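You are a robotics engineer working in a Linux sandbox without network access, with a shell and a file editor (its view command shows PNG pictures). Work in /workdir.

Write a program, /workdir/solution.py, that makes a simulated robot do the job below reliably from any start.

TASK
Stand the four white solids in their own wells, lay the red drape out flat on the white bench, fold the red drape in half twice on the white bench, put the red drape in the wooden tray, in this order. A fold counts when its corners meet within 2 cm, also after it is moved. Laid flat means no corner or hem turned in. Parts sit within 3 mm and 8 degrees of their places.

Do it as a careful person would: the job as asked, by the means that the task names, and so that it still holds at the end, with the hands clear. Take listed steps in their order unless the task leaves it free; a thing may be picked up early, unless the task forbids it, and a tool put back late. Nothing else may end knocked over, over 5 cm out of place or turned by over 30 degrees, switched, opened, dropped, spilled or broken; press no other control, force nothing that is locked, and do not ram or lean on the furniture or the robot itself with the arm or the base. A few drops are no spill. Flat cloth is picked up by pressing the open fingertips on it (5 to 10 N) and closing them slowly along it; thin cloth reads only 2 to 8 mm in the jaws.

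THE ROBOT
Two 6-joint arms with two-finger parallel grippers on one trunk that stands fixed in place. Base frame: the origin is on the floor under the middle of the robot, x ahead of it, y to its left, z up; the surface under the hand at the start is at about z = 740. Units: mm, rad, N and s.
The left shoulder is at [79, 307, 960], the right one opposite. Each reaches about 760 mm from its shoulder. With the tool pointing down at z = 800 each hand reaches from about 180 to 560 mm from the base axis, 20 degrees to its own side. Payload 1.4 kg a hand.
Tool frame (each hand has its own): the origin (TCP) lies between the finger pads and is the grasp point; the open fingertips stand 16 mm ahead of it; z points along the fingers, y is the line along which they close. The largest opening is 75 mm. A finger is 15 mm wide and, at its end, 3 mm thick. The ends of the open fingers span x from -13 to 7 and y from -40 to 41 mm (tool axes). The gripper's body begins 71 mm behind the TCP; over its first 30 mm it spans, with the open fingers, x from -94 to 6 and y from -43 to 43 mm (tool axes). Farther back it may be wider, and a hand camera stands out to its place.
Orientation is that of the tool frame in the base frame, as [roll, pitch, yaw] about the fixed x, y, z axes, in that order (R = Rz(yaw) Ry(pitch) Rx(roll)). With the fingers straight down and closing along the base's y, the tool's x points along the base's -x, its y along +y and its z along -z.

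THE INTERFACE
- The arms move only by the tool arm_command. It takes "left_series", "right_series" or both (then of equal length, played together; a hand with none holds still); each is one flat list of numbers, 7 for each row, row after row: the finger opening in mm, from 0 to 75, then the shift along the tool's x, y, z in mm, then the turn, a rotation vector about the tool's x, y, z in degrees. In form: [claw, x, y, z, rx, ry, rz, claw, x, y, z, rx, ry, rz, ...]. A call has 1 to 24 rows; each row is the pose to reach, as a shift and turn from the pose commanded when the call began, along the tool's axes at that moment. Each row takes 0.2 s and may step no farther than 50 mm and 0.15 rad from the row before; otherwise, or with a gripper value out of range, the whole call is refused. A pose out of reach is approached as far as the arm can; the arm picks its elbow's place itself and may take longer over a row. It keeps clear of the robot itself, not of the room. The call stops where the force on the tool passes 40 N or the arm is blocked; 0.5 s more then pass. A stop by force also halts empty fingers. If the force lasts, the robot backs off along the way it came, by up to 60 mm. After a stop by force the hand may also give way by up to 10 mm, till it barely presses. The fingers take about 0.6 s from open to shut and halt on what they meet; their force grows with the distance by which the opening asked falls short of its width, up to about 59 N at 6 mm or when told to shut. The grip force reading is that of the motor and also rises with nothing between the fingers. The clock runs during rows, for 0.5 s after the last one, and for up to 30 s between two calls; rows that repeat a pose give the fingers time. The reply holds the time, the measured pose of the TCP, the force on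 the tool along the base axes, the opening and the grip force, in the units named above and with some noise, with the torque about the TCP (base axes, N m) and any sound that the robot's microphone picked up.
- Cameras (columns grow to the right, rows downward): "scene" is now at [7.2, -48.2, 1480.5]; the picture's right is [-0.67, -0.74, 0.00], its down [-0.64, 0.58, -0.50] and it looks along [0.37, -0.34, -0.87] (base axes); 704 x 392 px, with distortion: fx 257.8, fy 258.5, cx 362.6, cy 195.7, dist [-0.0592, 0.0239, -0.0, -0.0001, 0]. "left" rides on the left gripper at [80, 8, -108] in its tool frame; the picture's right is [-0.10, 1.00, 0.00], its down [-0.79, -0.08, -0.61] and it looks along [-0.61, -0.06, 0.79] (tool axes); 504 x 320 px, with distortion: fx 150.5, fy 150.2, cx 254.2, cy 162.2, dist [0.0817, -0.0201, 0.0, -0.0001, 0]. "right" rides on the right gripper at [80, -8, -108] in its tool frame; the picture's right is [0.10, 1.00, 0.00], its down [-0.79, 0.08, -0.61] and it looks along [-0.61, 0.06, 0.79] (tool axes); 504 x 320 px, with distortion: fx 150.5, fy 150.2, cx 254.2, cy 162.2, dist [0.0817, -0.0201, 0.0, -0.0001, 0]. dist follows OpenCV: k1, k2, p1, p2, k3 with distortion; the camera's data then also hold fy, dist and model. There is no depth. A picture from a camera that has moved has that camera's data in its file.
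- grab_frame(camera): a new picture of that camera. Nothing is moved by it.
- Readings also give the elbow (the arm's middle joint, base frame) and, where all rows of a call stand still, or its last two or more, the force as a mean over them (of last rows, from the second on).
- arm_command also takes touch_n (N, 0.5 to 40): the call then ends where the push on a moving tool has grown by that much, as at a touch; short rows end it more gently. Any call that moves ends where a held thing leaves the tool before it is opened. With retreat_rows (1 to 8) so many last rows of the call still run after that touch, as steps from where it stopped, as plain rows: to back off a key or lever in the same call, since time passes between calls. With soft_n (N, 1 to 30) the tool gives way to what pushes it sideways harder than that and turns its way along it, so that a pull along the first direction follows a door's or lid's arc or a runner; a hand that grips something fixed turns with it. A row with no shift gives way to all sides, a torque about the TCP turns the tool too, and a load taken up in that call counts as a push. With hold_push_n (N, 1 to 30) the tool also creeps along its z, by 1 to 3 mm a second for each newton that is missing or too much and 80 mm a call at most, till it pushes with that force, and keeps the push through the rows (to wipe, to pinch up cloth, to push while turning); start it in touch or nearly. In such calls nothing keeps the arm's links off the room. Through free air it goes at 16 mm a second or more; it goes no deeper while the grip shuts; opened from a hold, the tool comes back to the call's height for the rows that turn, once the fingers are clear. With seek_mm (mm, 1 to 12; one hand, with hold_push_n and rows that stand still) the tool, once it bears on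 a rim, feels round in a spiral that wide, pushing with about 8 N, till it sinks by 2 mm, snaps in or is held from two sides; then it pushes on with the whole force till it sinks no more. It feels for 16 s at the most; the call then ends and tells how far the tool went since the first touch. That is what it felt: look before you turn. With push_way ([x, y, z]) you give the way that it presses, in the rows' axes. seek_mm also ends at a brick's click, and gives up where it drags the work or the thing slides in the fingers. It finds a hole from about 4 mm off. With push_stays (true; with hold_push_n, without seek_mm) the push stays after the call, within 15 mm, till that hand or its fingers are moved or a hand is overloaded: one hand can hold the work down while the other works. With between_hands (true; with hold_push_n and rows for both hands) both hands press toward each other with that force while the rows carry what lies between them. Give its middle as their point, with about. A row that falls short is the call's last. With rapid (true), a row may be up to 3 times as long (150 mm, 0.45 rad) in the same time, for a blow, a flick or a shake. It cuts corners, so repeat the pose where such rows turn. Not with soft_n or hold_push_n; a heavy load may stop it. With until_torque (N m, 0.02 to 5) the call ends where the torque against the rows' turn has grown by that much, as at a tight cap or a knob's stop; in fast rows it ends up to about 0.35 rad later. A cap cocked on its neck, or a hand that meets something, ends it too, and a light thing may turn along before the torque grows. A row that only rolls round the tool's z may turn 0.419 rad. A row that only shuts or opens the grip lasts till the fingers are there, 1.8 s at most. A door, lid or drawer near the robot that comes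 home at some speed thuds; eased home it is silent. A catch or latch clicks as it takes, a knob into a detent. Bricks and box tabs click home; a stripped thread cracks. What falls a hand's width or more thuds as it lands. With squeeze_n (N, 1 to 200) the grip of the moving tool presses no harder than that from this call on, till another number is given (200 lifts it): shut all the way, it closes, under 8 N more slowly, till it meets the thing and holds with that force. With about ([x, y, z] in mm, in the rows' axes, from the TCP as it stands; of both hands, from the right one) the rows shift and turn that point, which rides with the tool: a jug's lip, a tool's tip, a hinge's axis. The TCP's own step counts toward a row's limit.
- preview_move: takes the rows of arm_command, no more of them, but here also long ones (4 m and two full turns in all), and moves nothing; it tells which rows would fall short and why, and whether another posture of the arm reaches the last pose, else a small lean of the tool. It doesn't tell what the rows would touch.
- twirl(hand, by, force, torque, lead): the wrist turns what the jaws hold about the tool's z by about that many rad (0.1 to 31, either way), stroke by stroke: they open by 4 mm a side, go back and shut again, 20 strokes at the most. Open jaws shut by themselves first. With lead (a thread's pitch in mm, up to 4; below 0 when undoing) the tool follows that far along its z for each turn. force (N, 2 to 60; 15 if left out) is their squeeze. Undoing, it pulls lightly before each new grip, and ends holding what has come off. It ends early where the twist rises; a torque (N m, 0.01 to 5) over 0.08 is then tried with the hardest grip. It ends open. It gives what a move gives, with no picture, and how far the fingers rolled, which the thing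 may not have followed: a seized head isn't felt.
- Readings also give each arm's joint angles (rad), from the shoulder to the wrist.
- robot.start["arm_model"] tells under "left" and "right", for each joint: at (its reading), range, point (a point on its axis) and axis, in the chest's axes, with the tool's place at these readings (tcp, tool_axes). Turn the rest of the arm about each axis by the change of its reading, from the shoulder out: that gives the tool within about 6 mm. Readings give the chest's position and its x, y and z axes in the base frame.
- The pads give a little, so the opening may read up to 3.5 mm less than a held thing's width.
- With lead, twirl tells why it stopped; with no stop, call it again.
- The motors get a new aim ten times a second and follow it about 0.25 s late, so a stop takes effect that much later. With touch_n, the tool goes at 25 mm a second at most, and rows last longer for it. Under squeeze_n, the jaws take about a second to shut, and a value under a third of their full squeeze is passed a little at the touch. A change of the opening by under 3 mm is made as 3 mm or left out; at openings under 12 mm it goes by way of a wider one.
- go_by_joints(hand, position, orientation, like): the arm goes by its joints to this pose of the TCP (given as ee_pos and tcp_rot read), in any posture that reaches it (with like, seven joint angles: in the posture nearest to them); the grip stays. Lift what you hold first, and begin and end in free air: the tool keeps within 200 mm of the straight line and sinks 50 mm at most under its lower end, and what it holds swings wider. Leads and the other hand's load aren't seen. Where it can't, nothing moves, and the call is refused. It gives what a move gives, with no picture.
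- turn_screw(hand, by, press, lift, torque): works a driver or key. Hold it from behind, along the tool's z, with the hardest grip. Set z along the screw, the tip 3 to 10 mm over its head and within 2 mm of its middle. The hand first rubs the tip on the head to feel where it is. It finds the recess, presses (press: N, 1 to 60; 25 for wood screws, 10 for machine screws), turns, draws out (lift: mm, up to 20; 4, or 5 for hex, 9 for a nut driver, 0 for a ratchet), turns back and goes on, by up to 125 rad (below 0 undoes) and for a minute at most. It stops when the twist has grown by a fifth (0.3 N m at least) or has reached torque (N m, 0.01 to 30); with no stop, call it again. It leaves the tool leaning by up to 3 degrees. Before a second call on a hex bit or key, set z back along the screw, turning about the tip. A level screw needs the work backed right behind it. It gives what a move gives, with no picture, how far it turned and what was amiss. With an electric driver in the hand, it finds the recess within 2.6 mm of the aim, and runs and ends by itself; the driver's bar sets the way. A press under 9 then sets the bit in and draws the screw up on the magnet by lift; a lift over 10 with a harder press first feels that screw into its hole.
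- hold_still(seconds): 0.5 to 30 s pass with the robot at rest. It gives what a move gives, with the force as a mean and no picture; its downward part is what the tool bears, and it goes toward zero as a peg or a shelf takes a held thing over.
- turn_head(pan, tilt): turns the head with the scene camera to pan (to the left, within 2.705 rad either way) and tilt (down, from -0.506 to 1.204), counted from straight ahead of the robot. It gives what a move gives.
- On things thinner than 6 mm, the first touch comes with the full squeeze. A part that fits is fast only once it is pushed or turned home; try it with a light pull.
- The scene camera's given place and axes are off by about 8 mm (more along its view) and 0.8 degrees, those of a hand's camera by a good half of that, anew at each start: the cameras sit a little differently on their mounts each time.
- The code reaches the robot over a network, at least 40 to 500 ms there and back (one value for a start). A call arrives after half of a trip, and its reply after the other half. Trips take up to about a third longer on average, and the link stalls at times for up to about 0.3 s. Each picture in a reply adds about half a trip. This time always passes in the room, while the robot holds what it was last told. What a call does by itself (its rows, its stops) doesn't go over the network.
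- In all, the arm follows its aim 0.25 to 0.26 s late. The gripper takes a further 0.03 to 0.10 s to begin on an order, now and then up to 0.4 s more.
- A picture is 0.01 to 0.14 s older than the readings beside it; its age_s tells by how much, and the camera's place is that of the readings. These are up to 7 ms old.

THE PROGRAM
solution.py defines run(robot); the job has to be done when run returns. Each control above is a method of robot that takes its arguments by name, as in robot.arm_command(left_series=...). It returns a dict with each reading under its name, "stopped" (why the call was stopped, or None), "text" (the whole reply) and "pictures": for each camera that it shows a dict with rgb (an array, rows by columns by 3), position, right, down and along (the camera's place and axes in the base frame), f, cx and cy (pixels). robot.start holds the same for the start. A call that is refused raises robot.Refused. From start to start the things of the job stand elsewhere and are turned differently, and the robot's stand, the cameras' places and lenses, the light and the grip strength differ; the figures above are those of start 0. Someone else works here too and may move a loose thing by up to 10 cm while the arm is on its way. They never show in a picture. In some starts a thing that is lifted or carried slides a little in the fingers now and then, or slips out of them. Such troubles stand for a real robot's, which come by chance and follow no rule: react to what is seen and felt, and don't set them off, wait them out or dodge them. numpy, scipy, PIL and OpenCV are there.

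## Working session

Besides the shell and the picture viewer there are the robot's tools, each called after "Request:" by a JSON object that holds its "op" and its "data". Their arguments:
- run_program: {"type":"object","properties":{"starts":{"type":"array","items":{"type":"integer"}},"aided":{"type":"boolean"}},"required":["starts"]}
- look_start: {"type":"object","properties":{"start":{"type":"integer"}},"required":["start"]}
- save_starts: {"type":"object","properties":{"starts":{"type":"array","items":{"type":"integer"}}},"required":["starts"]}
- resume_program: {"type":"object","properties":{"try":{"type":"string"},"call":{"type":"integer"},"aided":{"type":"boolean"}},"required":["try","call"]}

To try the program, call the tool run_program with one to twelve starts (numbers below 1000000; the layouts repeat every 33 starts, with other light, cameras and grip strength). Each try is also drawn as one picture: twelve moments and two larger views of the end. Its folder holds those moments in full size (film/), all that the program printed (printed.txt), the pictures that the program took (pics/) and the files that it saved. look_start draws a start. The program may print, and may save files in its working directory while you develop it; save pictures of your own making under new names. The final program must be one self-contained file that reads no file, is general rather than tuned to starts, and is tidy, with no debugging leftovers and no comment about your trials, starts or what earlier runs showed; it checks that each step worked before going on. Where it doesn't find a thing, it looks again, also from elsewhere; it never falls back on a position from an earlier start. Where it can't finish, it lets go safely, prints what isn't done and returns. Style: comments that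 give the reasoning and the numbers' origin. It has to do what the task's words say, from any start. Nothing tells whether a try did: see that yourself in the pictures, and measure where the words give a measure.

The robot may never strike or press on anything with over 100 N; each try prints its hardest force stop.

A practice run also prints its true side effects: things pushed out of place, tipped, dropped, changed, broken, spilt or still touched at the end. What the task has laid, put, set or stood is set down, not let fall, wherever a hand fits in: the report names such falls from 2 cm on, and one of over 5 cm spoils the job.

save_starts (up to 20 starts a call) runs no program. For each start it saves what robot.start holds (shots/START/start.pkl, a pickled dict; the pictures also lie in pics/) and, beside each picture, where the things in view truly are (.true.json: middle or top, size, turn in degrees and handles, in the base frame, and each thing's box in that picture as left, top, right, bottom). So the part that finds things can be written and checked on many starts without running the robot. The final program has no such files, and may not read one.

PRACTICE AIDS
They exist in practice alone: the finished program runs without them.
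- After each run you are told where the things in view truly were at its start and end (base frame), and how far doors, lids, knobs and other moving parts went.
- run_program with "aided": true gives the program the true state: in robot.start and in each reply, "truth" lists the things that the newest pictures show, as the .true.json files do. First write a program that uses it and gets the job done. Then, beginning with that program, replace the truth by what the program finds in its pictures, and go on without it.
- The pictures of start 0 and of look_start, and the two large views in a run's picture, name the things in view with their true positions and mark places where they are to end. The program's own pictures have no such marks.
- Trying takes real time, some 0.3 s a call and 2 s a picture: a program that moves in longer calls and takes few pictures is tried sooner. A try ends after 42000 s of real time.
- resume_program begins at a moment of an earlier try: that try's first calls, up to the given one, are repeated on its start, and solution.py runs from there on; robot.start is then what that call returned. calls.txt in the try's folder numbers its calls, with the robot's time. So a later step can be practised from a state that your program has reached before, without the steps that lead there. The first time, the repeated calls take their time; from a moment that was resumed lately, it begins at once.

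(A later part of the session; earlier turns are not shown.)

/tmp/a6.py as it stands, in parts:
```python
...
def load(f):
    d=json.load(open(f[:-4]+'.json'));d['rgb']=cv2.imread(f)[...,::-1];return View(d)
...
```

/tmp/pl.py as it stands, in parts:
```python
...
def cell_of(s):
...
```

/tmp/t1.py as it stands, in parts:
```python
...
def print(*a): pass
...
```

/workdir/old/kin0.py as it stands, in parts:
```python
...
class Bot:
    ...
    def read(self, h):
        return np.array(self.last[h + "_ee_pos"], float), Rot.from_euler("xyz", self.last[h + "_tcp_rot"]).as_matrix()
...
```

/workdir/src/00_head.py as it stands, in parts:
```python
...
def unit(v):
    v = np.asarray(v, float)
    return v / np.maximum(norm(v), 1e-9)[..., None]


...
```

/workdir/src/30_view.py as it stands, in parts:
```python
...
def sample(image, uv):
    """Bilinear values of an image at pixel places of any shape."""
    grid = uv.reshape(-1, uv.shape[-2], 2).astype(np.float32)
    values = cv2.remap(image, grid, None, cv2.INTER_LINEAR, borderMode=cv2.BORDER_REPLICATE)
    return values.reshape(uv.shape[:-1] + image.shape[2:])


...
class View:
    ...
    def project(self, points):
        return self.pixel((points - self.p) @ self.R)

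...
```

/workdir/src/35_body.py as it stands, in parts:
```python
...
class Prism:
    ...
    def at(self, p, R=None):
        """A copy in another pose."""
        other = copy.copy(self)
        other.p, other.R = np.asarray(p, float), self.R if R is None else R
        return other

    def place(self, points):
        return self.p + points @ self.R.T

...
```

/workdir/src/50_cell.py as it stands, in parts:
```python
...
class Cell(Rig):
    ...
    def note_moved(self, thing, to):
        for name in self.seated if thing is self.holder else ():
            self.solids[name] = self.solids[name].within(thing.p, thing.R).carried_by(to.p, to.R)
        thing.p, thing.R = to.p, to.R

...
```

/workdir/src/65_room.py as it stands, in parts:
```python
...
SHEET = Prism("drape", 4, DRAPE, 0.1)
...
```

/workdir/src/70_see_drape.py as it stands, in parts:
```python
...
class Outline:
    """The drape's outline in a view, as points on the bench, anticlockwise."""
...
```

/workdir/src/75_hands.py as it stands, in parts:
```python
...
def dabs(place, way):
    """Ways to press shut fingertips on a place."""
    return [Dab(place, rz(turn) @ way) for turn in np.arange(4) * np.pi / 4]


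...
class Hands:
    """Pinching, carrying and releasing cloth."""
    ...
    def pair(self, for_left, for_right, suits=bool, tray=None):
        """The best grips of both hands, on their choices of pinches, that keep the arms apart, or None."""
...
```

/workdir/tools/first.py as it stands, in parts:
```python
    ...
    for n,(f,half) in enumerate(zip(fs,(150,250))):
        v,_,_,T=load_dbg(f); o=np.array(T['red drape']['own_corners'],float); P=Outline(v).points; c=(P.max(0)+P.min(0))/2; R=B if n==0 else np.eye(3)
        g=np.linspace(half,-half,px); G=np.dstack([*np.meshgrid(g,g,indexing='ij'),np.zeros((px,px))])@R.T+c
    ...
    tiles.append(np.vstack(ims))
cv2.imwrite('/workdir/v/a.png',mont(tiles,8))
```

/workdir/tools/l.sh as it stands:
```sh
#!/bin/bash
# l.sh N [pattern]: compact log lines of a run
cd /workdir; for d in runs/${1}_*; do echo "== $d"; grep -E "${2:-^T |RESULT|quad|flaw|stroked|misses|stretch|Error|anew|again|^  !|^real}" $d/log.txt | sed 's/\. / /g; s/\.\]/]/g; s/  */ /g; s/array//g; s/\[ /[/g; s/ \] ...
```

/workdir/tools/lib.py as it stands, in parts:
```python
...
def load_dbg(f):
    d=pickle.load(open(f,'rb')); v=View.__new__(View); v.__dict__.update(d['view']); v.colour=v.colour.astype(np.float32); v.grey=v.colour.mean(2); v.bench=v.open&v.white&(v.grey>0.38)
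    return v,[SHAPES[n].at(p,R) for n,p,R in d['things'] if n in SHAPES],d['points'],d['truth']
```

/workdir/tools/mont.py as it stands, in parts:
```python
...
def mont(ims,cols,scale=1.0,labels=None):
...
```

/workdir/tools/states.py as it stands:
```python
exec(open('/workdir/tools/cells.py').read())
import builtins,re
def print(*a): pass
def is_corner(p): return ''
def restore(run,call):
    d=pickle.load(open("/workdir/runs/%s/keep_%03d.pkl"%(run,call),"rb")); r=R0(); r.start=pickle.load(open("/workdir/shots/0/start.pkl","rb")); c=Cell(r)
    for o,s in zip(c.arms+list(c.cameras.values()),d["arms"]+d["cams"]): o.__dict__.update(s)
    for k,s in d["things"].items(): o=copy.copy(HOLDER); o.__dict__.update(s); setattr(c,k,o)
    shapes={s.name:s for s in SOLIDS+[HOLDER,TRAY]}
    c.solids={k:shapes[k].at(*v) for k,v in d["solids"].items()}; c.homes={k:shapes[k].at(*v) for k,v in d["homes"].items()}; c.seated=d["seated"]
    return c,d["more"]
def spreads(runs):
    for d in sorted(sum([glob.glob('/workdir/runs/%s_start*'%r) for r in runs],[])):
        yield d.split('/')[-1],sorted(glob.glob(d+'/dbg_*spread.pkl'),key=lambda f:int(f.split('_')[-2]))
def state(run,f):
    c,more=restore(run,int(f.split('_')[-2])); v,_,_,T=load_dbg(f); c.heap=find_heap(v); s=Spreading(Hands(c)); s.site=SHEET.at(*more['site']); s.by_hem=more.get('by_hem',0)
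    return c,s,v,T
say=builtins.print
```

```bash
cd /workdir; sed -n 1,150p src/30_view.py | grep -n "def \|class " ; sed -n '/^def sample/,/^$/p' src/30_view.py; python3 - <<'E'
import pickle,glob,numpy as np
np.set_printoptions(precision=0,suppress=True)
S=pickle.load(open('/workdir/tools/sites.pkl','rb'))
for k,(p,R,o) in S.items(): print(k,p[:2],round(np.degrees(np.arctan2(R[1,0],R[0,0]))),'holder',o[0][0][:2],'tray',o[1][0][:2], end=' | ' if k%2==0 else '\n')
E
tools/l.sh 151 'flaw|RESULT|pulled|stretch|run up' | awk '/^==/{printf "\n%s ",$2;next} /flaw|^R |pulled/{printf "\n   %s",$0}' | cut -c1-120 | head -90
```

```text
11:def sample(image, uv):
18:def disc(radius):
22:def fill_hull(mask, uv):
26:def given_place(picture):
31:class Camera:
34:    def __init__(self, name, start, arm=None):
43:    def set_error(self, error):
46:    def corrected(self, p, R):
50:class View:
53:    def __init__(self, camera, picture):
82:    def locate(self):
92:    def mask_robot(self):
106:    def mask_arm(self, arm):
113:    def stretch(self, x):
117:    def pixel(self, local):
121:    def project(self, points):
124:    def on_plane(self, uv, z):
131:    def normals(self, points, along, out):
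137:    def seek_edges(self, uv, normal, contrast, reach):
def sample(image, uv):
    """Bilinear values of an image at pixel places of any shape."""
    grid = uv.reshape(-1, uv.shape[-2], 2).astype(np.float32)
    values = cv2.remap(image, grid, None, cv2.INTER_LINEAR, borderMode=cv2.BORDER_REPLICATE)
    return values.reshape(uv.shape[:-1] + image.shape[2:])

0 [ 410. -250.] 5 holder [721. -84.] tray [   6. -458.] | 1 [430. 150.] -5 holder [511. 524.] tray [ 326. -211.]
2 [430. 180.] -5 holder [477. 643.] tray [ 363. -196.] | 3 [420.  90.] 0 holder [518. 488.] tray [ 343. -281.]
4 [ 440. -320.] 15 holder [ 723. -124.] tray [  49. -487.] | 5 [440.  70.] -5 holder [525. 409.] tray [ 319. -297.]
6 [420.  80.] 0 holder [494. 431.] tray [ 375. -291.] | 7 [ 410. -250.] 5 holder [711. -18.] tray [  50. -489.]
8 [430. 150.] -5 holder [496. 481.] tray [ 326. -215.] | 9 [420.  90.] 0 holder [477. 417.] tray [ 376. -281.]
10 [430. 140.] -5 holder [518. 482.] tray [ 387. -238.] | 11 [430. 170.] -5 holder [488. 548.] tray [ 339. -187.]
12 [ 440. -310.] 15 holder [694.  -7.] tray [  58. -466.] | 13 [440. 130.] -5 holder [520. 469.] tray [ 337. -261.]
14 [420.  60.] 0 holder [497. 415.] tray [ 330. -302.] | 15 [440.  90.] -5 holder [507. 439.] tray [ 359. -278.]
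16 [ 400. -280.] 0 holder [655.  15.] tray [ -18. -465.] | 17 [430. 150.] -5 holder [519. 490.] tray [ 364. -255.]
18 [420. 120.] 0 holder [511. 462.] tray [ 371. -254.] | 19 [420. 130.] 0 holder [459. 532.] tray [ 342. -241.]
20 [ 410. -290.] 5 holder [691. -24.] tray [  -8. -433.] | 21 [420. 140.] 0 holder [526. 472.] tray [ 385. -231.]
22 [450.  60.] -5 holder [509. 375.] tray [ 346. -306.] | 23 [440. 110.] -5 holder [517. 447.] tray [ 411. -262.]
24 [ 440. -320.] 15 holder [ 734. -125.] tray [  45. -464.] | 25 [430. 180.] -5 holder [505. 603.] tray [ 327. -184.]
26 [420. 110.] 0 holder [496. 465.] tray [ 307. -267.] | 27 [430. 180.] -5 holder [492. 620.] tray [ 342. -187.]
28 [430. 180.] -5 holder [498. 574.] tray [ 325. -187.] | 29 [420. 110.] 0 holder [514. 439.] tray [ 384. -278.]
30 [ 420. -280.] 10 holder [ 707. -160.] tray [  26. -510.] | 31 [430.  60.] -5 holder [516. 392.] tray [ 381. -311.]
32 [430.  50.] -5 holder [523. 378.] tray [ 311. -317.] | 
runs/151_start1 
    flaw 2.27 [518.2 534.6]
   R spread 528 z [1 23 1 11] top 24.0 open 0.89 call 200 real 2101
runs/151_start10 
    flaw 3.22 [539.9 515.3]
   R spread 532 z [1 1 12 17] top 22.0 open 0.91 call 113 real 975
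    flaw 0.98 [544.3 548.6]
   R spread 548 z [12 2 1 1] top 13.0 open 0.98 call 167 real 1583
    pulled 21 [-1 -2.4 -0.9] [1.4 1.4 1.9]
    pulled 21 [-7 -1.5 -1.4] [-0.1 3.4 -0.8]
   R flat [388 391 388 387 545 553] z [9 2 1 1] top 11.0 open 0.98 call 188 real 1693
   R fold1 [15 32] z [5 1 1 1] top 24.0 open 0.51 call 227 real 1978
   R fold2 166 z [8 1 1 7] top 28.0 open 0.32 call 290 real 2492
runs/151_start11 
runs/151_start14 
    flaw 1.14 [545 543.5]
   R spread 549 z [1 1 1 1] top 13.0 open 0.96 call 120 real 907
    flaw 1.36 [552.6 529.2]
   R spread 550 z [6 3 1 1] top 16.0 open 0.95 call 228 real 2062
runs/151_start16 
    flaw 2.41 [541.3 530.2]
   R spread 526 z [1 1 9 1] top 28.0 open 0.9 call 223 real 1897
runs/151_start19 
    flaw 1.65 [553.4 542]
   R spread 541 z [1 1 6 13] top 13.0 open 0.96 call 179 real 1692
    flaw 0.62 [550.2 550.6]
   R spread 550 z [4 1 11 1] top 11.0 open 0.99 call 229 real 2291
    pulled 19 [-0.4 -2.6 -0.2] [-0.1 0.5 -1.6]
    pulled 15 [-2.6 -2.3 0.8] [0.5 2.6 -1.2]
   R flat [390 383 391 386 546 549] z [5 1 10 1] top 10.0 open 0.97 call 250 real 2370
   R fold1 [4 11] z [1 1 10 1] top 10.0 open 0.51 call 294 real 2574
   R fold2 21 z [2 1 1 2] top 22.0 open 0.26 call 353 real 2922
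   R end 8 z [7 6 6 8] top 24.0 open 0.26 call 423 real 3245
runs/151_start2 
    flaw 0.77 [554.5 544.4]
   R spread 550 z [1 1 1 4] top 8.0 open 0.98 call 117 real 915
    pulled 26 [1.2 1.2 -1.9] [3.5 2.8 5.2]
   R flat [388 393 394 388 553 551] z [1 1 1 4] top 7.0 open 0.98 call 128 real 964
   R fold1 [2 4] z [1 1 1 1] top 13.0 open 0.5 call 167 real 1252
   R fold2 18 z [2 3 1 1] top 21.0 open 0.26 call 231 real 1889
   R end 23 z [8 9 6 6] top 28.0 open 0.26 call 301 real 2320
runs/151_start3 
    flaw 1.43 [529.3 537.8]
   R spread 539 z [9 1 1 1] top 20.0 open 0.95 call 103 real 893
    flaw 1.45 [537.9 544]
   R spread 547 z [10 1 1 1] top 10.0 open 0.97 call 132 real 1241
    flaw 1.24 [542.9 546.8]
   R spread 549 z [6 1 3 9] top 11.0 open 0.97 call 163 real 1619
    flaw 2.16 [533.5 547.2]
   R spread 540 z [1 1 8 1] top 24.0 open 0.91 call 214 real 2204
runs/151_start5 
    flaw 2.32 [546.1 534.2]
   R spread 532 z [2 1 4 1] top 20.0 open 0.95 call 207 real 1889
runs/151_start6 
    flaw 2.61 [555.9 533.1]
   R spread 537 z [1 1 2 1] top 19.0 open 0.92 call 182 real 1723
runs/151_start7 
    flaw 3.05 [525.5 555.8]
   R spread 549 z [2 12 1 1] top 14.0 open 0.96 call 174 real 1395
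    flaw 1.18 [562.9 541.6]
   R spread 555 z [1 1 8 14] top 14.0 open 0.99 call 258 real 2319
runs/151_start9 
```

```bash
cd /workdir; cat > /tmp/t6.py <<'E'
exec(open('/workdir/tools/states.py').read())
S=pickle.load(open('/workdir/tools/sites.pkl','rb'))
for k in (0,4,7,12,16,1,2,3,5,14,22,25,31):
    p,R,o=S[k]; c=cell_of(k); c.note_moved(c.holder,c.holder.at(*o[0])); c.tray=c.tray.at(*o[1]); h=Hands(c)
    for a in c.arms: a.wall=c.bench.R[:,0], c.bench.R[:,0]@c.bench.p+c.bench.across/2
    site=SHEET.at(p,R); out=[]
    for y in (175,120,60,0,-60,-120,-175):
        best=''
        for far in (175,120,60):
            n,f=site.place(np.array([[-175,y,0],[far,y,0.]])); way=unit(f-n)
            r=''.join(t for t,(l,r) in zip('fn',((f,n),(n,f))) if h.pair(dabs(l,way),dabs(r,way)))
            if r: best='%s%d'%(r,far); break
        out.append('%6s'%(best or '-'))
    say('%2d'%k,p[:2],*out)
E
time python3 /tmp/t6.py
```

```text
 0 [ 410. -250.]  fn175  fn175   n175   n175      -      -      -
 4 [ 440. -320.]   f175   n120      -      -      -      -      -
 7 [ 410. -250.]  fn175  fn175   n175   n175      -      -      -
12 [ 440. -310.]   f175   n175   n120      -      -      -      -
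16 [ 400. -280.]  fn175   n175   n175      -      -      -      -
 1 [430. 150.]      -   f120   f175   f175  fn175  fn175  fn175
 2 [430. 180.]      -   f120   f175   f175   f175   f175  fn175
 3 [420.  90.]      -   f175   f175  fn175  fn175  fn175  fn175
 5 [440.  70.]   f175   f175   f175  fn175  fn175  fn175   n175
14 [420.  60.]   f175   f175   f175  fn175  fn175  fn175   n175
22 [450.  60.]   f175   f175   f175  fn175  fn175   n175   n175
25 [430. 180.]      -   f120   f175   f175   f175   f175  fn175
31 [430.  60.]   f175   f175   f175  fn175  fn175  fn175   n175
real	0m21.357s
user	0m21.454s
sys	0m0.068s
```

```bash
cd /workdir; for s in 2 3 7 10 14 19; do echo "== $s"; grep -E -B3 "^   flaw" runs/151_start$s/log.txt | grep -E "quad|flaw" | sed 's/  */ /g; s/\[ /[/g' | paste - - | cut -c1-170; done; python3 - <<'E'
exec(open('/workdir/tools/states.py').read())
tiles=[]; px=260; half=250
for s,call in ((2,117),(3,103),(3,132),(3,163),(7,258),(10,167),(14,120),(14,228),(19,179),(19,229)):
    v,_,_,T=load_dbg('/workdir/runs/151_start%d/dbg_%03d_spread.pkl'%(s,call)); P=Outline(v).points; m=(P.max(0)+P.min(0))/2
    q=np.linspace(half,-half,px); G=np.dstack([*np.meshgrid(q,q,indexing='ij'),np.zeros((px,px))])+m
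    im=np.uint8(np.clip(sample(v.colour,v.project(G))[...,::-1],0,1.15)**.8*225).copy()
    at=lambda p: tuple(int(x) for x in ((m[:2]-p[:2])[[1,0]]/half+1)*px/2)
    o=np.array(T['red drape']['own_corners'],float)
    for i,p in enumerate(o): cv2.circle(im,at(p),2,[(0,255,0),(255,0,0),(0,255,255),(255,255,0)][i],-1); cv2.putText(im,'%d'%(p[2]-740),at(m+(p-m)*.85),0,.38,(255,255,255))
    cv2.putText(im,'%d/%d'%(s,call),(2,11),0,.38,(0,90,0)); tiles.append(im)
cv2.imwrite('/workdir/v/a.png',mont(tiles,5))
E
```

```text
== 2
 quad [442.5 202.9] len [387. 393.7 390.2 383.4] blunt [4.9 0.7 7.3 3.9] waves [3.1 2. 6.9 3.1] area 0.974	 flaw 0.77 [554.5 544.4]
== 3
 quad [432.8 130.4] len [373.5 384.3 377.7 373.8] blunt [0.4 5.5 -0.9 -1.1] waves [3.5 4.7 11.7 2.7] area 0.936	 flaw 1.43 [529.3 537.8]
 quad [441.4 108.8] len [384.4 391.8 380.9 373.2] blunt [2.6 4.8 1.7 1.2] waves [1.8 2.7 9. 2. ] area 0.955	 flaw 1.45 [537.9 544. ]
 quad [437.7 123.9] len [392.5 391.3 381.1 376.3] blunt [3.4 4.5 1.4 -0.1] waves [2.1 1.2 8.3 1.3] area 0.963	 flaw 1.24 [542.9 546.8]
 quad [431.8 100.3] len [362.6 393.6 384.5 387.7] blunt [4.5 3. 5.1 12.9] waves [2. 2. 4.5 18.6] area 0.908	 flaw 2.16 [533.5 547.2]
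== 7
 quad [398. -242.8] len [392.1 402. 349.2 386.9] blunt [11.4 5.3 5.2 1.5] waves [2.1 27.4 5.5 3.6] area 0.968	 flaw 3.05 [525.5 555.8]
 quad [408.8 -213.8] len [382.8 391.4 394. 394.2] blunt [5. 8.5 2.6 -1.1] waves [3.8 4.6 1.3 6.4] area 0.994	 flaw 1.18 [562.9 541.6]
== 10
 quad [428.4 125.8] len [346.7 392.2 381.5 372.7] blunt [4.8 6.7 14.3 -0.4] waves [3.3 17.5 10.7 1.9] area 0.889	 flaw 3.22 [539.9 515.3]
 quad [421.8 158.9] len [385.7 390.3 380.3 389.3] blunt [2.1 7.2 -0.5 6.1] waves [3.2 1.9 3.9 8. ] area 0.973	 flaw 0.98 [544.3 548.6]
== 14
 quad [432.3 55.2] len [382.3 394.6 384.9 377.9] blunt [0.4 10.1 4.2 10. ] waves [4.1 1.7 5.8 4.1] area 0.960	 flaw 1.14 [545. 543.5]
 quad [414. 70.] len [376.7 383.4 374.6 395.5] blunt [3.6 -2.8 3.3 6. ] waves [2.5 2.9 2.5 8.7] area 0.949	 flaw 1.36 [552.6 529.2]
== 19
 quad [423.3 104.3] len [388.7 389. 382.1 389.5] blunt [8.4 2.7 16.5 8.1] waves [1.8 2.1 2.8 2.6] area 0.952	 flaw 1.65 [553.4 542. ]
 quad [431.4 122.4] len [387.3 390.8 388.7 389.9] blunt [6.2 4.7 2.3 3.8] waves [3.1 1.4 1.9 5.4] area 0.979	 flaw 0.62 [550.2 550.6]
```

View /workdir/v/a.png

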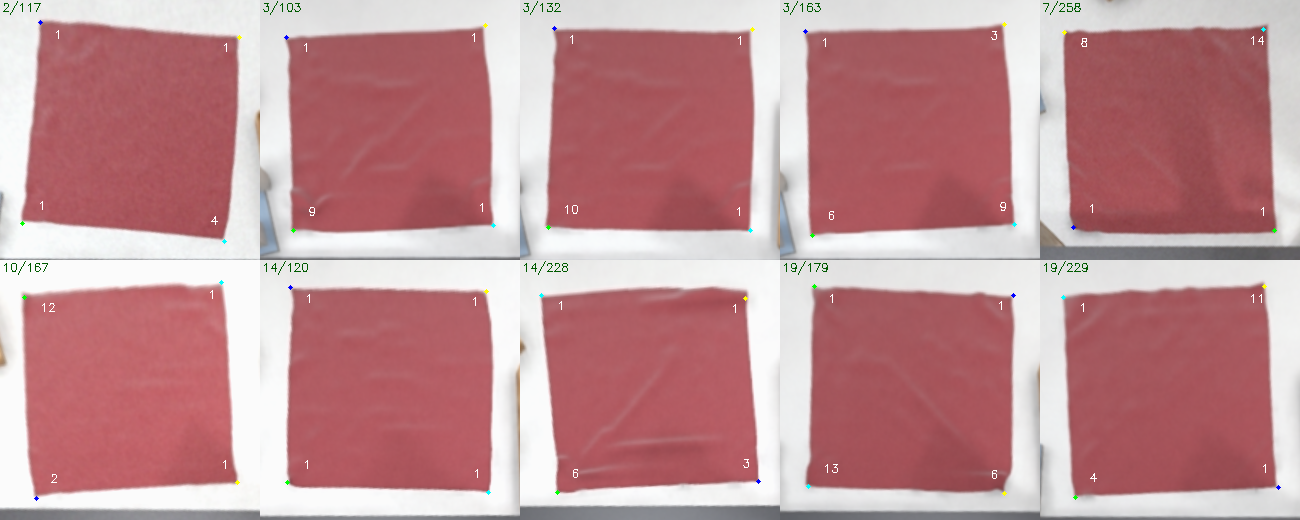

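```bash
cd /workdir; for s in 2 19 10; do echo "== $s"; sed -n '/RESULT flat/,$p' runs/151_start$s/log.txt | grep -E "^T |RESULT|quad|ends|misses|lack|packet|turned|berth|beyond|ironed|scoop|slid" | sed 's/\. / /g; s/\.\]/]/g; s/  */ /g; s/array//g; s/\[ /[/g' | cut -c1-165; done
```

```text
== 2
RESULT flat [388 393 394 388 553 551] z [1 1 1 4] top 7.0 open 0.98 call 128 real 964
 quad [444 200.9] len [388.7 390.8 389.9 393.6] blunt [2.8 0 6.3 3.8] waves [3.4 1.4 3.5 2.6] area 0.978
T before x -199,189,195,-199 y 193,198,-195,-194 z 1,1,1,4 top 7 tip -506,239,222 w0.0 tip -420,-725,225 w0.0 
 ends [-0.2 0.2] [-0.7 -1 ] [-0.8]
 misses [0.5 0.8]
T pressed x -199,189,195,-199 y 193,198,-195,-194 z 1,1,1,4 top 5 tip -2,180,-3 w47.7 tip -2,-184,4 w49.9 
T shut x -185,175,179,-179 y 194,198,-198,-198 z 1,1,1,4 top 22 tip -2,179,1 w1.9 tip 0,-183,7 w2.2 
T hang x 148,156,160,143 y 200,200,-186,-185 z 30,33,21,23 top 227 tip 155,188,213 w1.9 tip 147,-190,206 w2.2 
 lack 0.01 [2 10 0 -2 30 1]
 quad [389.5 197.3] len [194.6 397.9 196.3 391.3] blunt [4.4 3.8 2.5 3.3] waves [3.3 2.9 0.7 2.1] area 0.489
T folded x 52,56,72,70 y 202,201,-186,-185 z 1,1,1,1 top 13 
RESULT fold1 [2 4] z [1 1 1 1] top 13.0 open 0.5 call 167 real 1252
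 quad [389.4 197.5] len [194 397 196.3 391.3] blunt [4.9 3.8 2.2 3.4] waves [3.5 3 1.3 2.3] area 0.488
 turned [440 177.5] 10
 quad [437.2 179.1] len [397.1 195.4 388.8 197.7] blunt [0.8 3.6 1.6 4.7] waves [2 1.2 1.5 3.2] area 0.493
 packet [380 100] 0
T before x 191,188,-197,-195 y -100,-104,-97,-96 z 1,1,1,1 top 11 tip -378,415,226 w0.0 tip -631,-516,224 w0.0 
 ends [-0.1 -1.2] [-2.1 -0.4] [6.9 -0.9]
 misses [2.4 -0.7]
 misses [1.7 -0.7]
 misses [-0.2 -0.7]
T pressed x 191,188,-196,-195 y -100,-104,-94,-93 z 1,1,1,1 top 9 tip -2,87,-2 w50.6 tip 0,-72,6 w50.2 
T shut x 174,173,-182,-180 y -100,-104,-93,-93 z 1,1,1,1 top 21 tip -1,87,1 w2.2 tip -1,-72,12 w2.9 
T hang x 152,153,131,141 y -97,-100,-92,-94 z 13,19,18,16 top 220 tip 155,83,202 w2.2 tip 144,-86,205 w2.9 WORST 23
 lack 0.01 [-3 35 2 -18 19 13]
 lack 0.01 [-5 43 0 -15 21 14]
 lack 0.08 [-37 69 33 -7 62 23]
 quad [355.5 92 ] len [192.6 194.3 195.8 200.8] blunt [2.9 0.7 3.2 4.2] waves [2.5 2.5 1.2 1.6] area 0.247
T folded x 69,64,52,63 y -110,-113,-103,-106 z 2,3,1,1 top 21 WORST 18
RESULT fold2 18 z [2 3 1 1] top 21.0 open 0.26 call 231 real 1889
 quad [355.6 92 ] len [193.6 194.1 195.9 202 ] blunt [5 0.3 2.5 5 ] waves [2.8 2.5 1 2.2] area 0.247
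T stow x 133,128,118,128 y 170,167,179,175 z 2,3,1,1 top 21 WORST 18
 beyond 400 ahead -239 aside 286 turn -0.18
 berth [345 -25] [624.3 76.7] 20 [0 0]
 slid [-6.1 -1.5 -0.4] [-9.6 3 5.4] [0.2 0.7 -0.3]
 quad [618.5 73.1] len [189.9 197.9 193.9 202.7] blunt [6.2 2.9 5 5.3] waves [2.4 2.2 1.6 2.3] area 0.245
 quad [618.8 72.9] len [188.7 197.2 192.2 204.5] blunt [7 3.4 4.9 4.5] waves [2.4 2.9 2.8 2.8] area 0.244
T stow x 391,386,373,385 y -98,-100,-91,-94 z 2,3,1,1 top 21 WORST 19
 beyond 400 ahead 3 aside 0 turn -0.00
T over x 391,386,373,385 y -98,-100,-91,-94 z 2,3,1,1 top 21 WORST 19
 scoop [0.1 1.3 -0.2] [-2 1.3 4.2]
T under x 398,393,382,392 y -102,-104,-94,-97 z 2,3,1,1 top 24 tip 237,84,14 w41.0 tip 231,-74,18 w38.7 WORST 18
T clasped x 400,395,385,397 y -108,-110,-99,-102 z 3,3,1,1 top 27 tip 238,83,14 w2.2 tip 232,-75,15 w9.9 WORST 17
T lifted x 350,344,342,353 y -118,-120,-104,-108 z 4,4,1,2 top 48 tip 201,82,36 w2.2 tip 190,-74,35 w9.6 WORST 15
 lack 0.01 [-5 46 2 1 0 0]
T drawn x 89,84,99,94 y -114,-116,-96,-103 z 8,9,6,7 top 39 tip -62,77,25 w2.2 tip -72,-77,21 w9.6 WORST 24
 lack 0.04 [-9 51 8 0 0 0]
 lack 0.07 [-32 47 16 0 0 0]
 quad [350.2 -33.4] len [197.5 200.3 196 215.6] blunt [14.6 2.2 1.7 10.2] waves [1.5 8.7 2.9 5.6] area 0.260
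T stow x 89,84,98,94 y -113,-116,-95,-102 z 8,9,6,7 top 27 WORST 24
 beyond 116 ahead -286 aside -7 turn -0.04
 ironed (([-6.4, 3.4, -1.6]), ([-5.5, 2.6, 4.4]), 'tilt 0.9') (([-4.6, 0.6, 0.9]), ([-4.9, -1.9, 6.4]), 'tilt 1.0')
 quad [367.6 -28 ] len [202.3 198 182.8 213.1] blunt [12.5 3.6 0.9 8.3] waves [1.3 7.5 5 4.3] area 0.255
RESULT end 23 z [8 9 6 6] top 28.0 open 0.26 call 301 real 2320
T end x 105,100,113,109 y -115,-116,-97,-103 z 8,9,6,6 top 28 WORST 22
== 19
RESULT flat [390 383 391 386 546 549] z [5 1 10 1] top 10.0 open 0.97 call 250 real 2370
 quad [430.8 122.6] len [388.1 389.1 381.5 397.8] blunt [7.1 3.4 1 3.9] waves [2 1.2 2 4.7] area 0.974
T before x -195,-190,192,191 y 191,-199,-194,197 z 5,1,10,1 top 10 tip -450,385,225 w0.0 tip -498,-582,224 w0.0 
 ends [0.8 0.9] [-2.5 -4.3] [1.4 1.7]
 misses [1 4.9]
 misses [1 2.1]
 misses [0.9 -1.4]
T pressed x -195,-190,192,191 y 191,-199,-194,197 z 5,1,10,1 top 10 tip -4,182,-1 w49.4 tip 2,-180,-2 w48.4 
T shut x -183,-175,183,175 y 192,-199,-191,200 z 4,1,10,1 top 18 tip -6,185,2 w1.8 tip 4,-180,3 w1.8 
T hang x 144,134,161,150 y 193,-192,-183,191 z 26,21,22,28 top 221 tip 150,186,207 w1.8 tip 144,-184,201 w1.8 
 quad [397.2 87.7] len [200.3 398 195.3 393.3] blunt [6 2.3 1.3 3.2] waves [1.1 2.1 1 2.6] area 0.499
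T folded x 74,69,73,76 y 189,-202,-197,192 z 1,1,10,1 top 10 
RESULT fold1 [4 11] z [1 1 10 1] top 10.0 open 0.51 call 294 real 2574
 quad [397.2 87.5] len [200.5 398.5 195.7 392.5] blunt [5.6 3 1.7 3.4] waves [1 2.2 0.8 2.8] area 0.498
 turned [420 107.5] 15
 quad [418.4 102.9] len [401.7 194.8 395.4 196.5] blunt [3.4 3.2 5.5 4.8] waves [0.9 3.2 1.1 4.5] area 0.498
 packet [380 0] 0
T before x 195,-197,-191,198 y -93,-99,-102,-95 z 1,1,10,1 top 10 tip -300,513,224 w0.0 tip -630,-395,225 w0.0 
 ends [0.3 1.8] [-1.7 -0 ] [3.1]
 misses [2.1 -0.7]
 misses [0.4 -0.6]
T pressed x 195,-197,-190,198 y -93,-99,-102,-95 z 1,1,10,1 top 10 tip -2,81,1 w50.2 tip 4,-79,-1 w48.4 
T shut x 178,-183,-178,180 y -92,-84,-85,-91 z 1,1,10,1 top 26 tip 0,80,5 w2.3 tip 3,-77,4 w3.1 
T hang x 151,144,122,153 y -77,-87,-88,-79 z 22,20,32,27 top 229 tip 149,76,210 w2.3 tip 148,-82,205 w3.1 WORST 32
 lack 0.01 [-4 34 9 -8 20 11]
 lack 0.06 [-1 51 -4 -4 52 11]
 quad [357.5 -7.7] len [195.4 194 197.4 200.7] blunt [1 0.9 4.9 9.8] waves [1.6 1.3 1 1.9] area 0.248
T folded x 70,70,52,69 y -100,-102,-111,-104 z 2,1,1,2 top 22 WORST 21
RESULT fold2 21 z [2 1 1 2] top 22.0 open 0.26 call 353 real 2922
 quad [357.5 -7.6] len [195.3 194.5 197.3 201.4] blunt [1.1 1.6 4.8 9.1] waves [1.2 1.4 1.2 2 ] area 0.248
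T stow x 128,128,109,126 y 177,175,168,173 z 2,1,1,2 top 22 WORST 21
 beyond 380 ahead -255 aside 276 turn -0.08
 berth [345 -125] [624.3 -23.3] 20 [0 0]
 slid [-1.9 0.7 0.1] [-11.1 -3.4 6.7] [-0.1 0.2 0.2]
 quad [624.3 -19.6] len [195.8 196.5 193.7 197.6] blunt [2.3 1.1 5.7 10.6] waves [3.2 1.6 1.9 3.6] area 0.247
 quad [624.9 -19.5] len [196.3 196.5 194.2 198 ] blunt [2.3 1.1 5.7 11.6] waves [3.1 1.8 2.1 2.9] area 0.247
T stow x 388,388,369,387 y -88,-90,-98,-92 z 2,1,1,2 top 22 WORST 21
 beyond 403 ahead 1 aside 2 turn 0.00
T over x 388,388,369,387 y -88,-90,-98,-92 z 2,1,1,2 top 22 WORST 21
 scoop [-3.9 -3 -0.8] [0.1 -2.1 -0.4]
T under x 396,396,377,395 y -88,-90,-98,-91 z 2,1,1,2 top 19 tip 229,82,14 w38.7 tip 227,-76,14 w39.0 WORST 21
T clasped x 405,405,386,400 y -86,-89,-98,-87 z 3,1,1,3 top 29 tip 236,77,18 w1.8 tip 229,-76,15 w2.6 WORST 22
T lifted x 353,355,337,348 y -102,-105,-111,-103 z 2,1,1,3 top 51 tip 196,84,36 w1.8 tip 187,-74,36 w2.6 WORST 19
T drawn x 100,102,96,95 y -100,-104,-107,-102 z 7,6,6,8 top 38 tip -64,76,26 w1.8 tip -70,-78,24 w2.6 WORST 8
 lack 0.01 [-1 38 -2 3 1 1]
 quad [359.5 -124.1] len [187.9 190.2 194.5 200.1] blunt [2.1 -0.8 -1.1 6.3] waves [5.1 9.5 1.4 1.5] area 0.250
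T stow x 101,102,95,96 y -99,-103,-106,-101 z 7,6,6,8 top 26 WORST 8
 beyond 110 ahead -284 aside -6 turn 0.00
 ironed (([-4.3, -4 , 0.1]), ([-5 , 4.4, 5.5]), 'tilt 0.6') (([-9.4, 1.7, -0.3]), ([-5.6, -0.8, 4.5]), 'tilt 1.7')
 quad [365.8 -107.5] len [191.8 201.5 194 203.7] blunt [3.8 2.6 3.5 9.7] waves [3.9 7.1 5.1 3.6] area 0.251
RESULT end 8 z [7 6 6 8] top 24.0 open 0.26 call 423 real 3245
T end x 132,132,127,128 y -66,-68,-73,-68 z 7,6,6,8 top 24 WORST 8
== 10
RESULT flat [388 391 388 387 545 553] z [9 2 1 1] top 11.0 open 0.98 call 188 real 1693
 quad [421.8 156.3] len [388.3 389.5 381.2 395 ] blunt [2.1 2.4 -1.1 6.4] waves [2.3 2.4 2.1 6.9] area 0.978
T before x 191,-196,-192,195 y 191,195,-196,-196 z 9,2,1,1 top 11 tip -440,355,225 w0.0 tip -499,-609,225 w0.0 
 ends [1.2 -0.7] [0.3 0.4] [0.6]
 misses [1.2 0.7]
T pressed x 191,-196,-192,195 y 190,195,-196,-196 z 9,2,1,1 top 11 tip -1,179,-2 w48.4 tip -1,-180,0 w48.4 
T shut x 167,-153,-183,179 y 198,207,-186,-192 z 7,2,1,1 top 23 tip -1,177,2 w2.2 tip -3,-181,5 w1.8 
T hang x 160,120,148,165 y 195,205,-174,-187 z 31,48,19,28 top 219 tip 148,186,205 w2.2 tip 149,-181,204 w1.8 
 quad [393.2 128 ] len [196.9 402.1 184.6 396.1] blunt [7.4 17.5 1.2 2.9] waves [6.1 2.6 1.8 7 ] area 0.496
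T folded x 61,32,68,76 y 201,215,-175,-188 z 5,1,1,1 top 24 
RESULT fold1 [15 32] z [5 1 1 1] top 24.0 open 0.51 call 227 real 1978
 quad [393.4 127.8] len [197.1 401.4 184.5 395.2] blunt [7.1 17.2 1 3.2] waves [7.3 3 1.8 6.5] area 0.495
 turned [420 107.8] 20
 quad [420.4 109.3] len [405.4 192.9 397.9 198.9] blunt [11.1 3.1 1.9 10 ] waves [4.2 1.9 5.4 10 ] area 0.502
 packet [380 20] 0
T before x 190,204,-187,-199 y -93,-66,-97,-104 z 5,1,1,1 top 23 tip -282,519,222 w0.0 tip -648,-372,224 w0.0 
 ends [-1.6 -1.1] [-4.6] [6.9 0.8]
 misses [3.9 -0.8]
 misses [2.5 -0.9]
 misses [-1.7 -1 ]
 misses [-0.5 -0.9]
T pressed x 189,204,-187,-199 y -94,-66,-96,-104 z 5,1,1,1 top 25 tip -6,83,0 w49.9 tip 2,-78,2 w50.0 
T shut x 175,191,-170,-178 y -94,-62,-97,-106 z 6,1,2,1 top 29 tip -4,82,4 w2.0 tip 2,-78,6 w2.2 
T hang x 165,205,140,151 y -96,19,-19,-98 z 27,1,1,23 top 222 tip 149,85,206 w2.0 tip 144,-92,206 w2.2 
 lack 0.01 [-2 35 7 -4 31 9]
 lack 0.07 [6 61 -3 -13 64 26]
 quad [352 21.6] len [187 210.5 178.2 257.2] blunt [-0.1 1.4 4.1 0.2] waves [5.7 2.5 1.7 63.3] area 0.307
T folded x 67,131,64,60 y -106,37,-8,-113 z 8,1,1,7 top 28 
RESULT fold2 166 z [8 1 1 7] top 28.0 open 0.32 call 290 real 2492
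```

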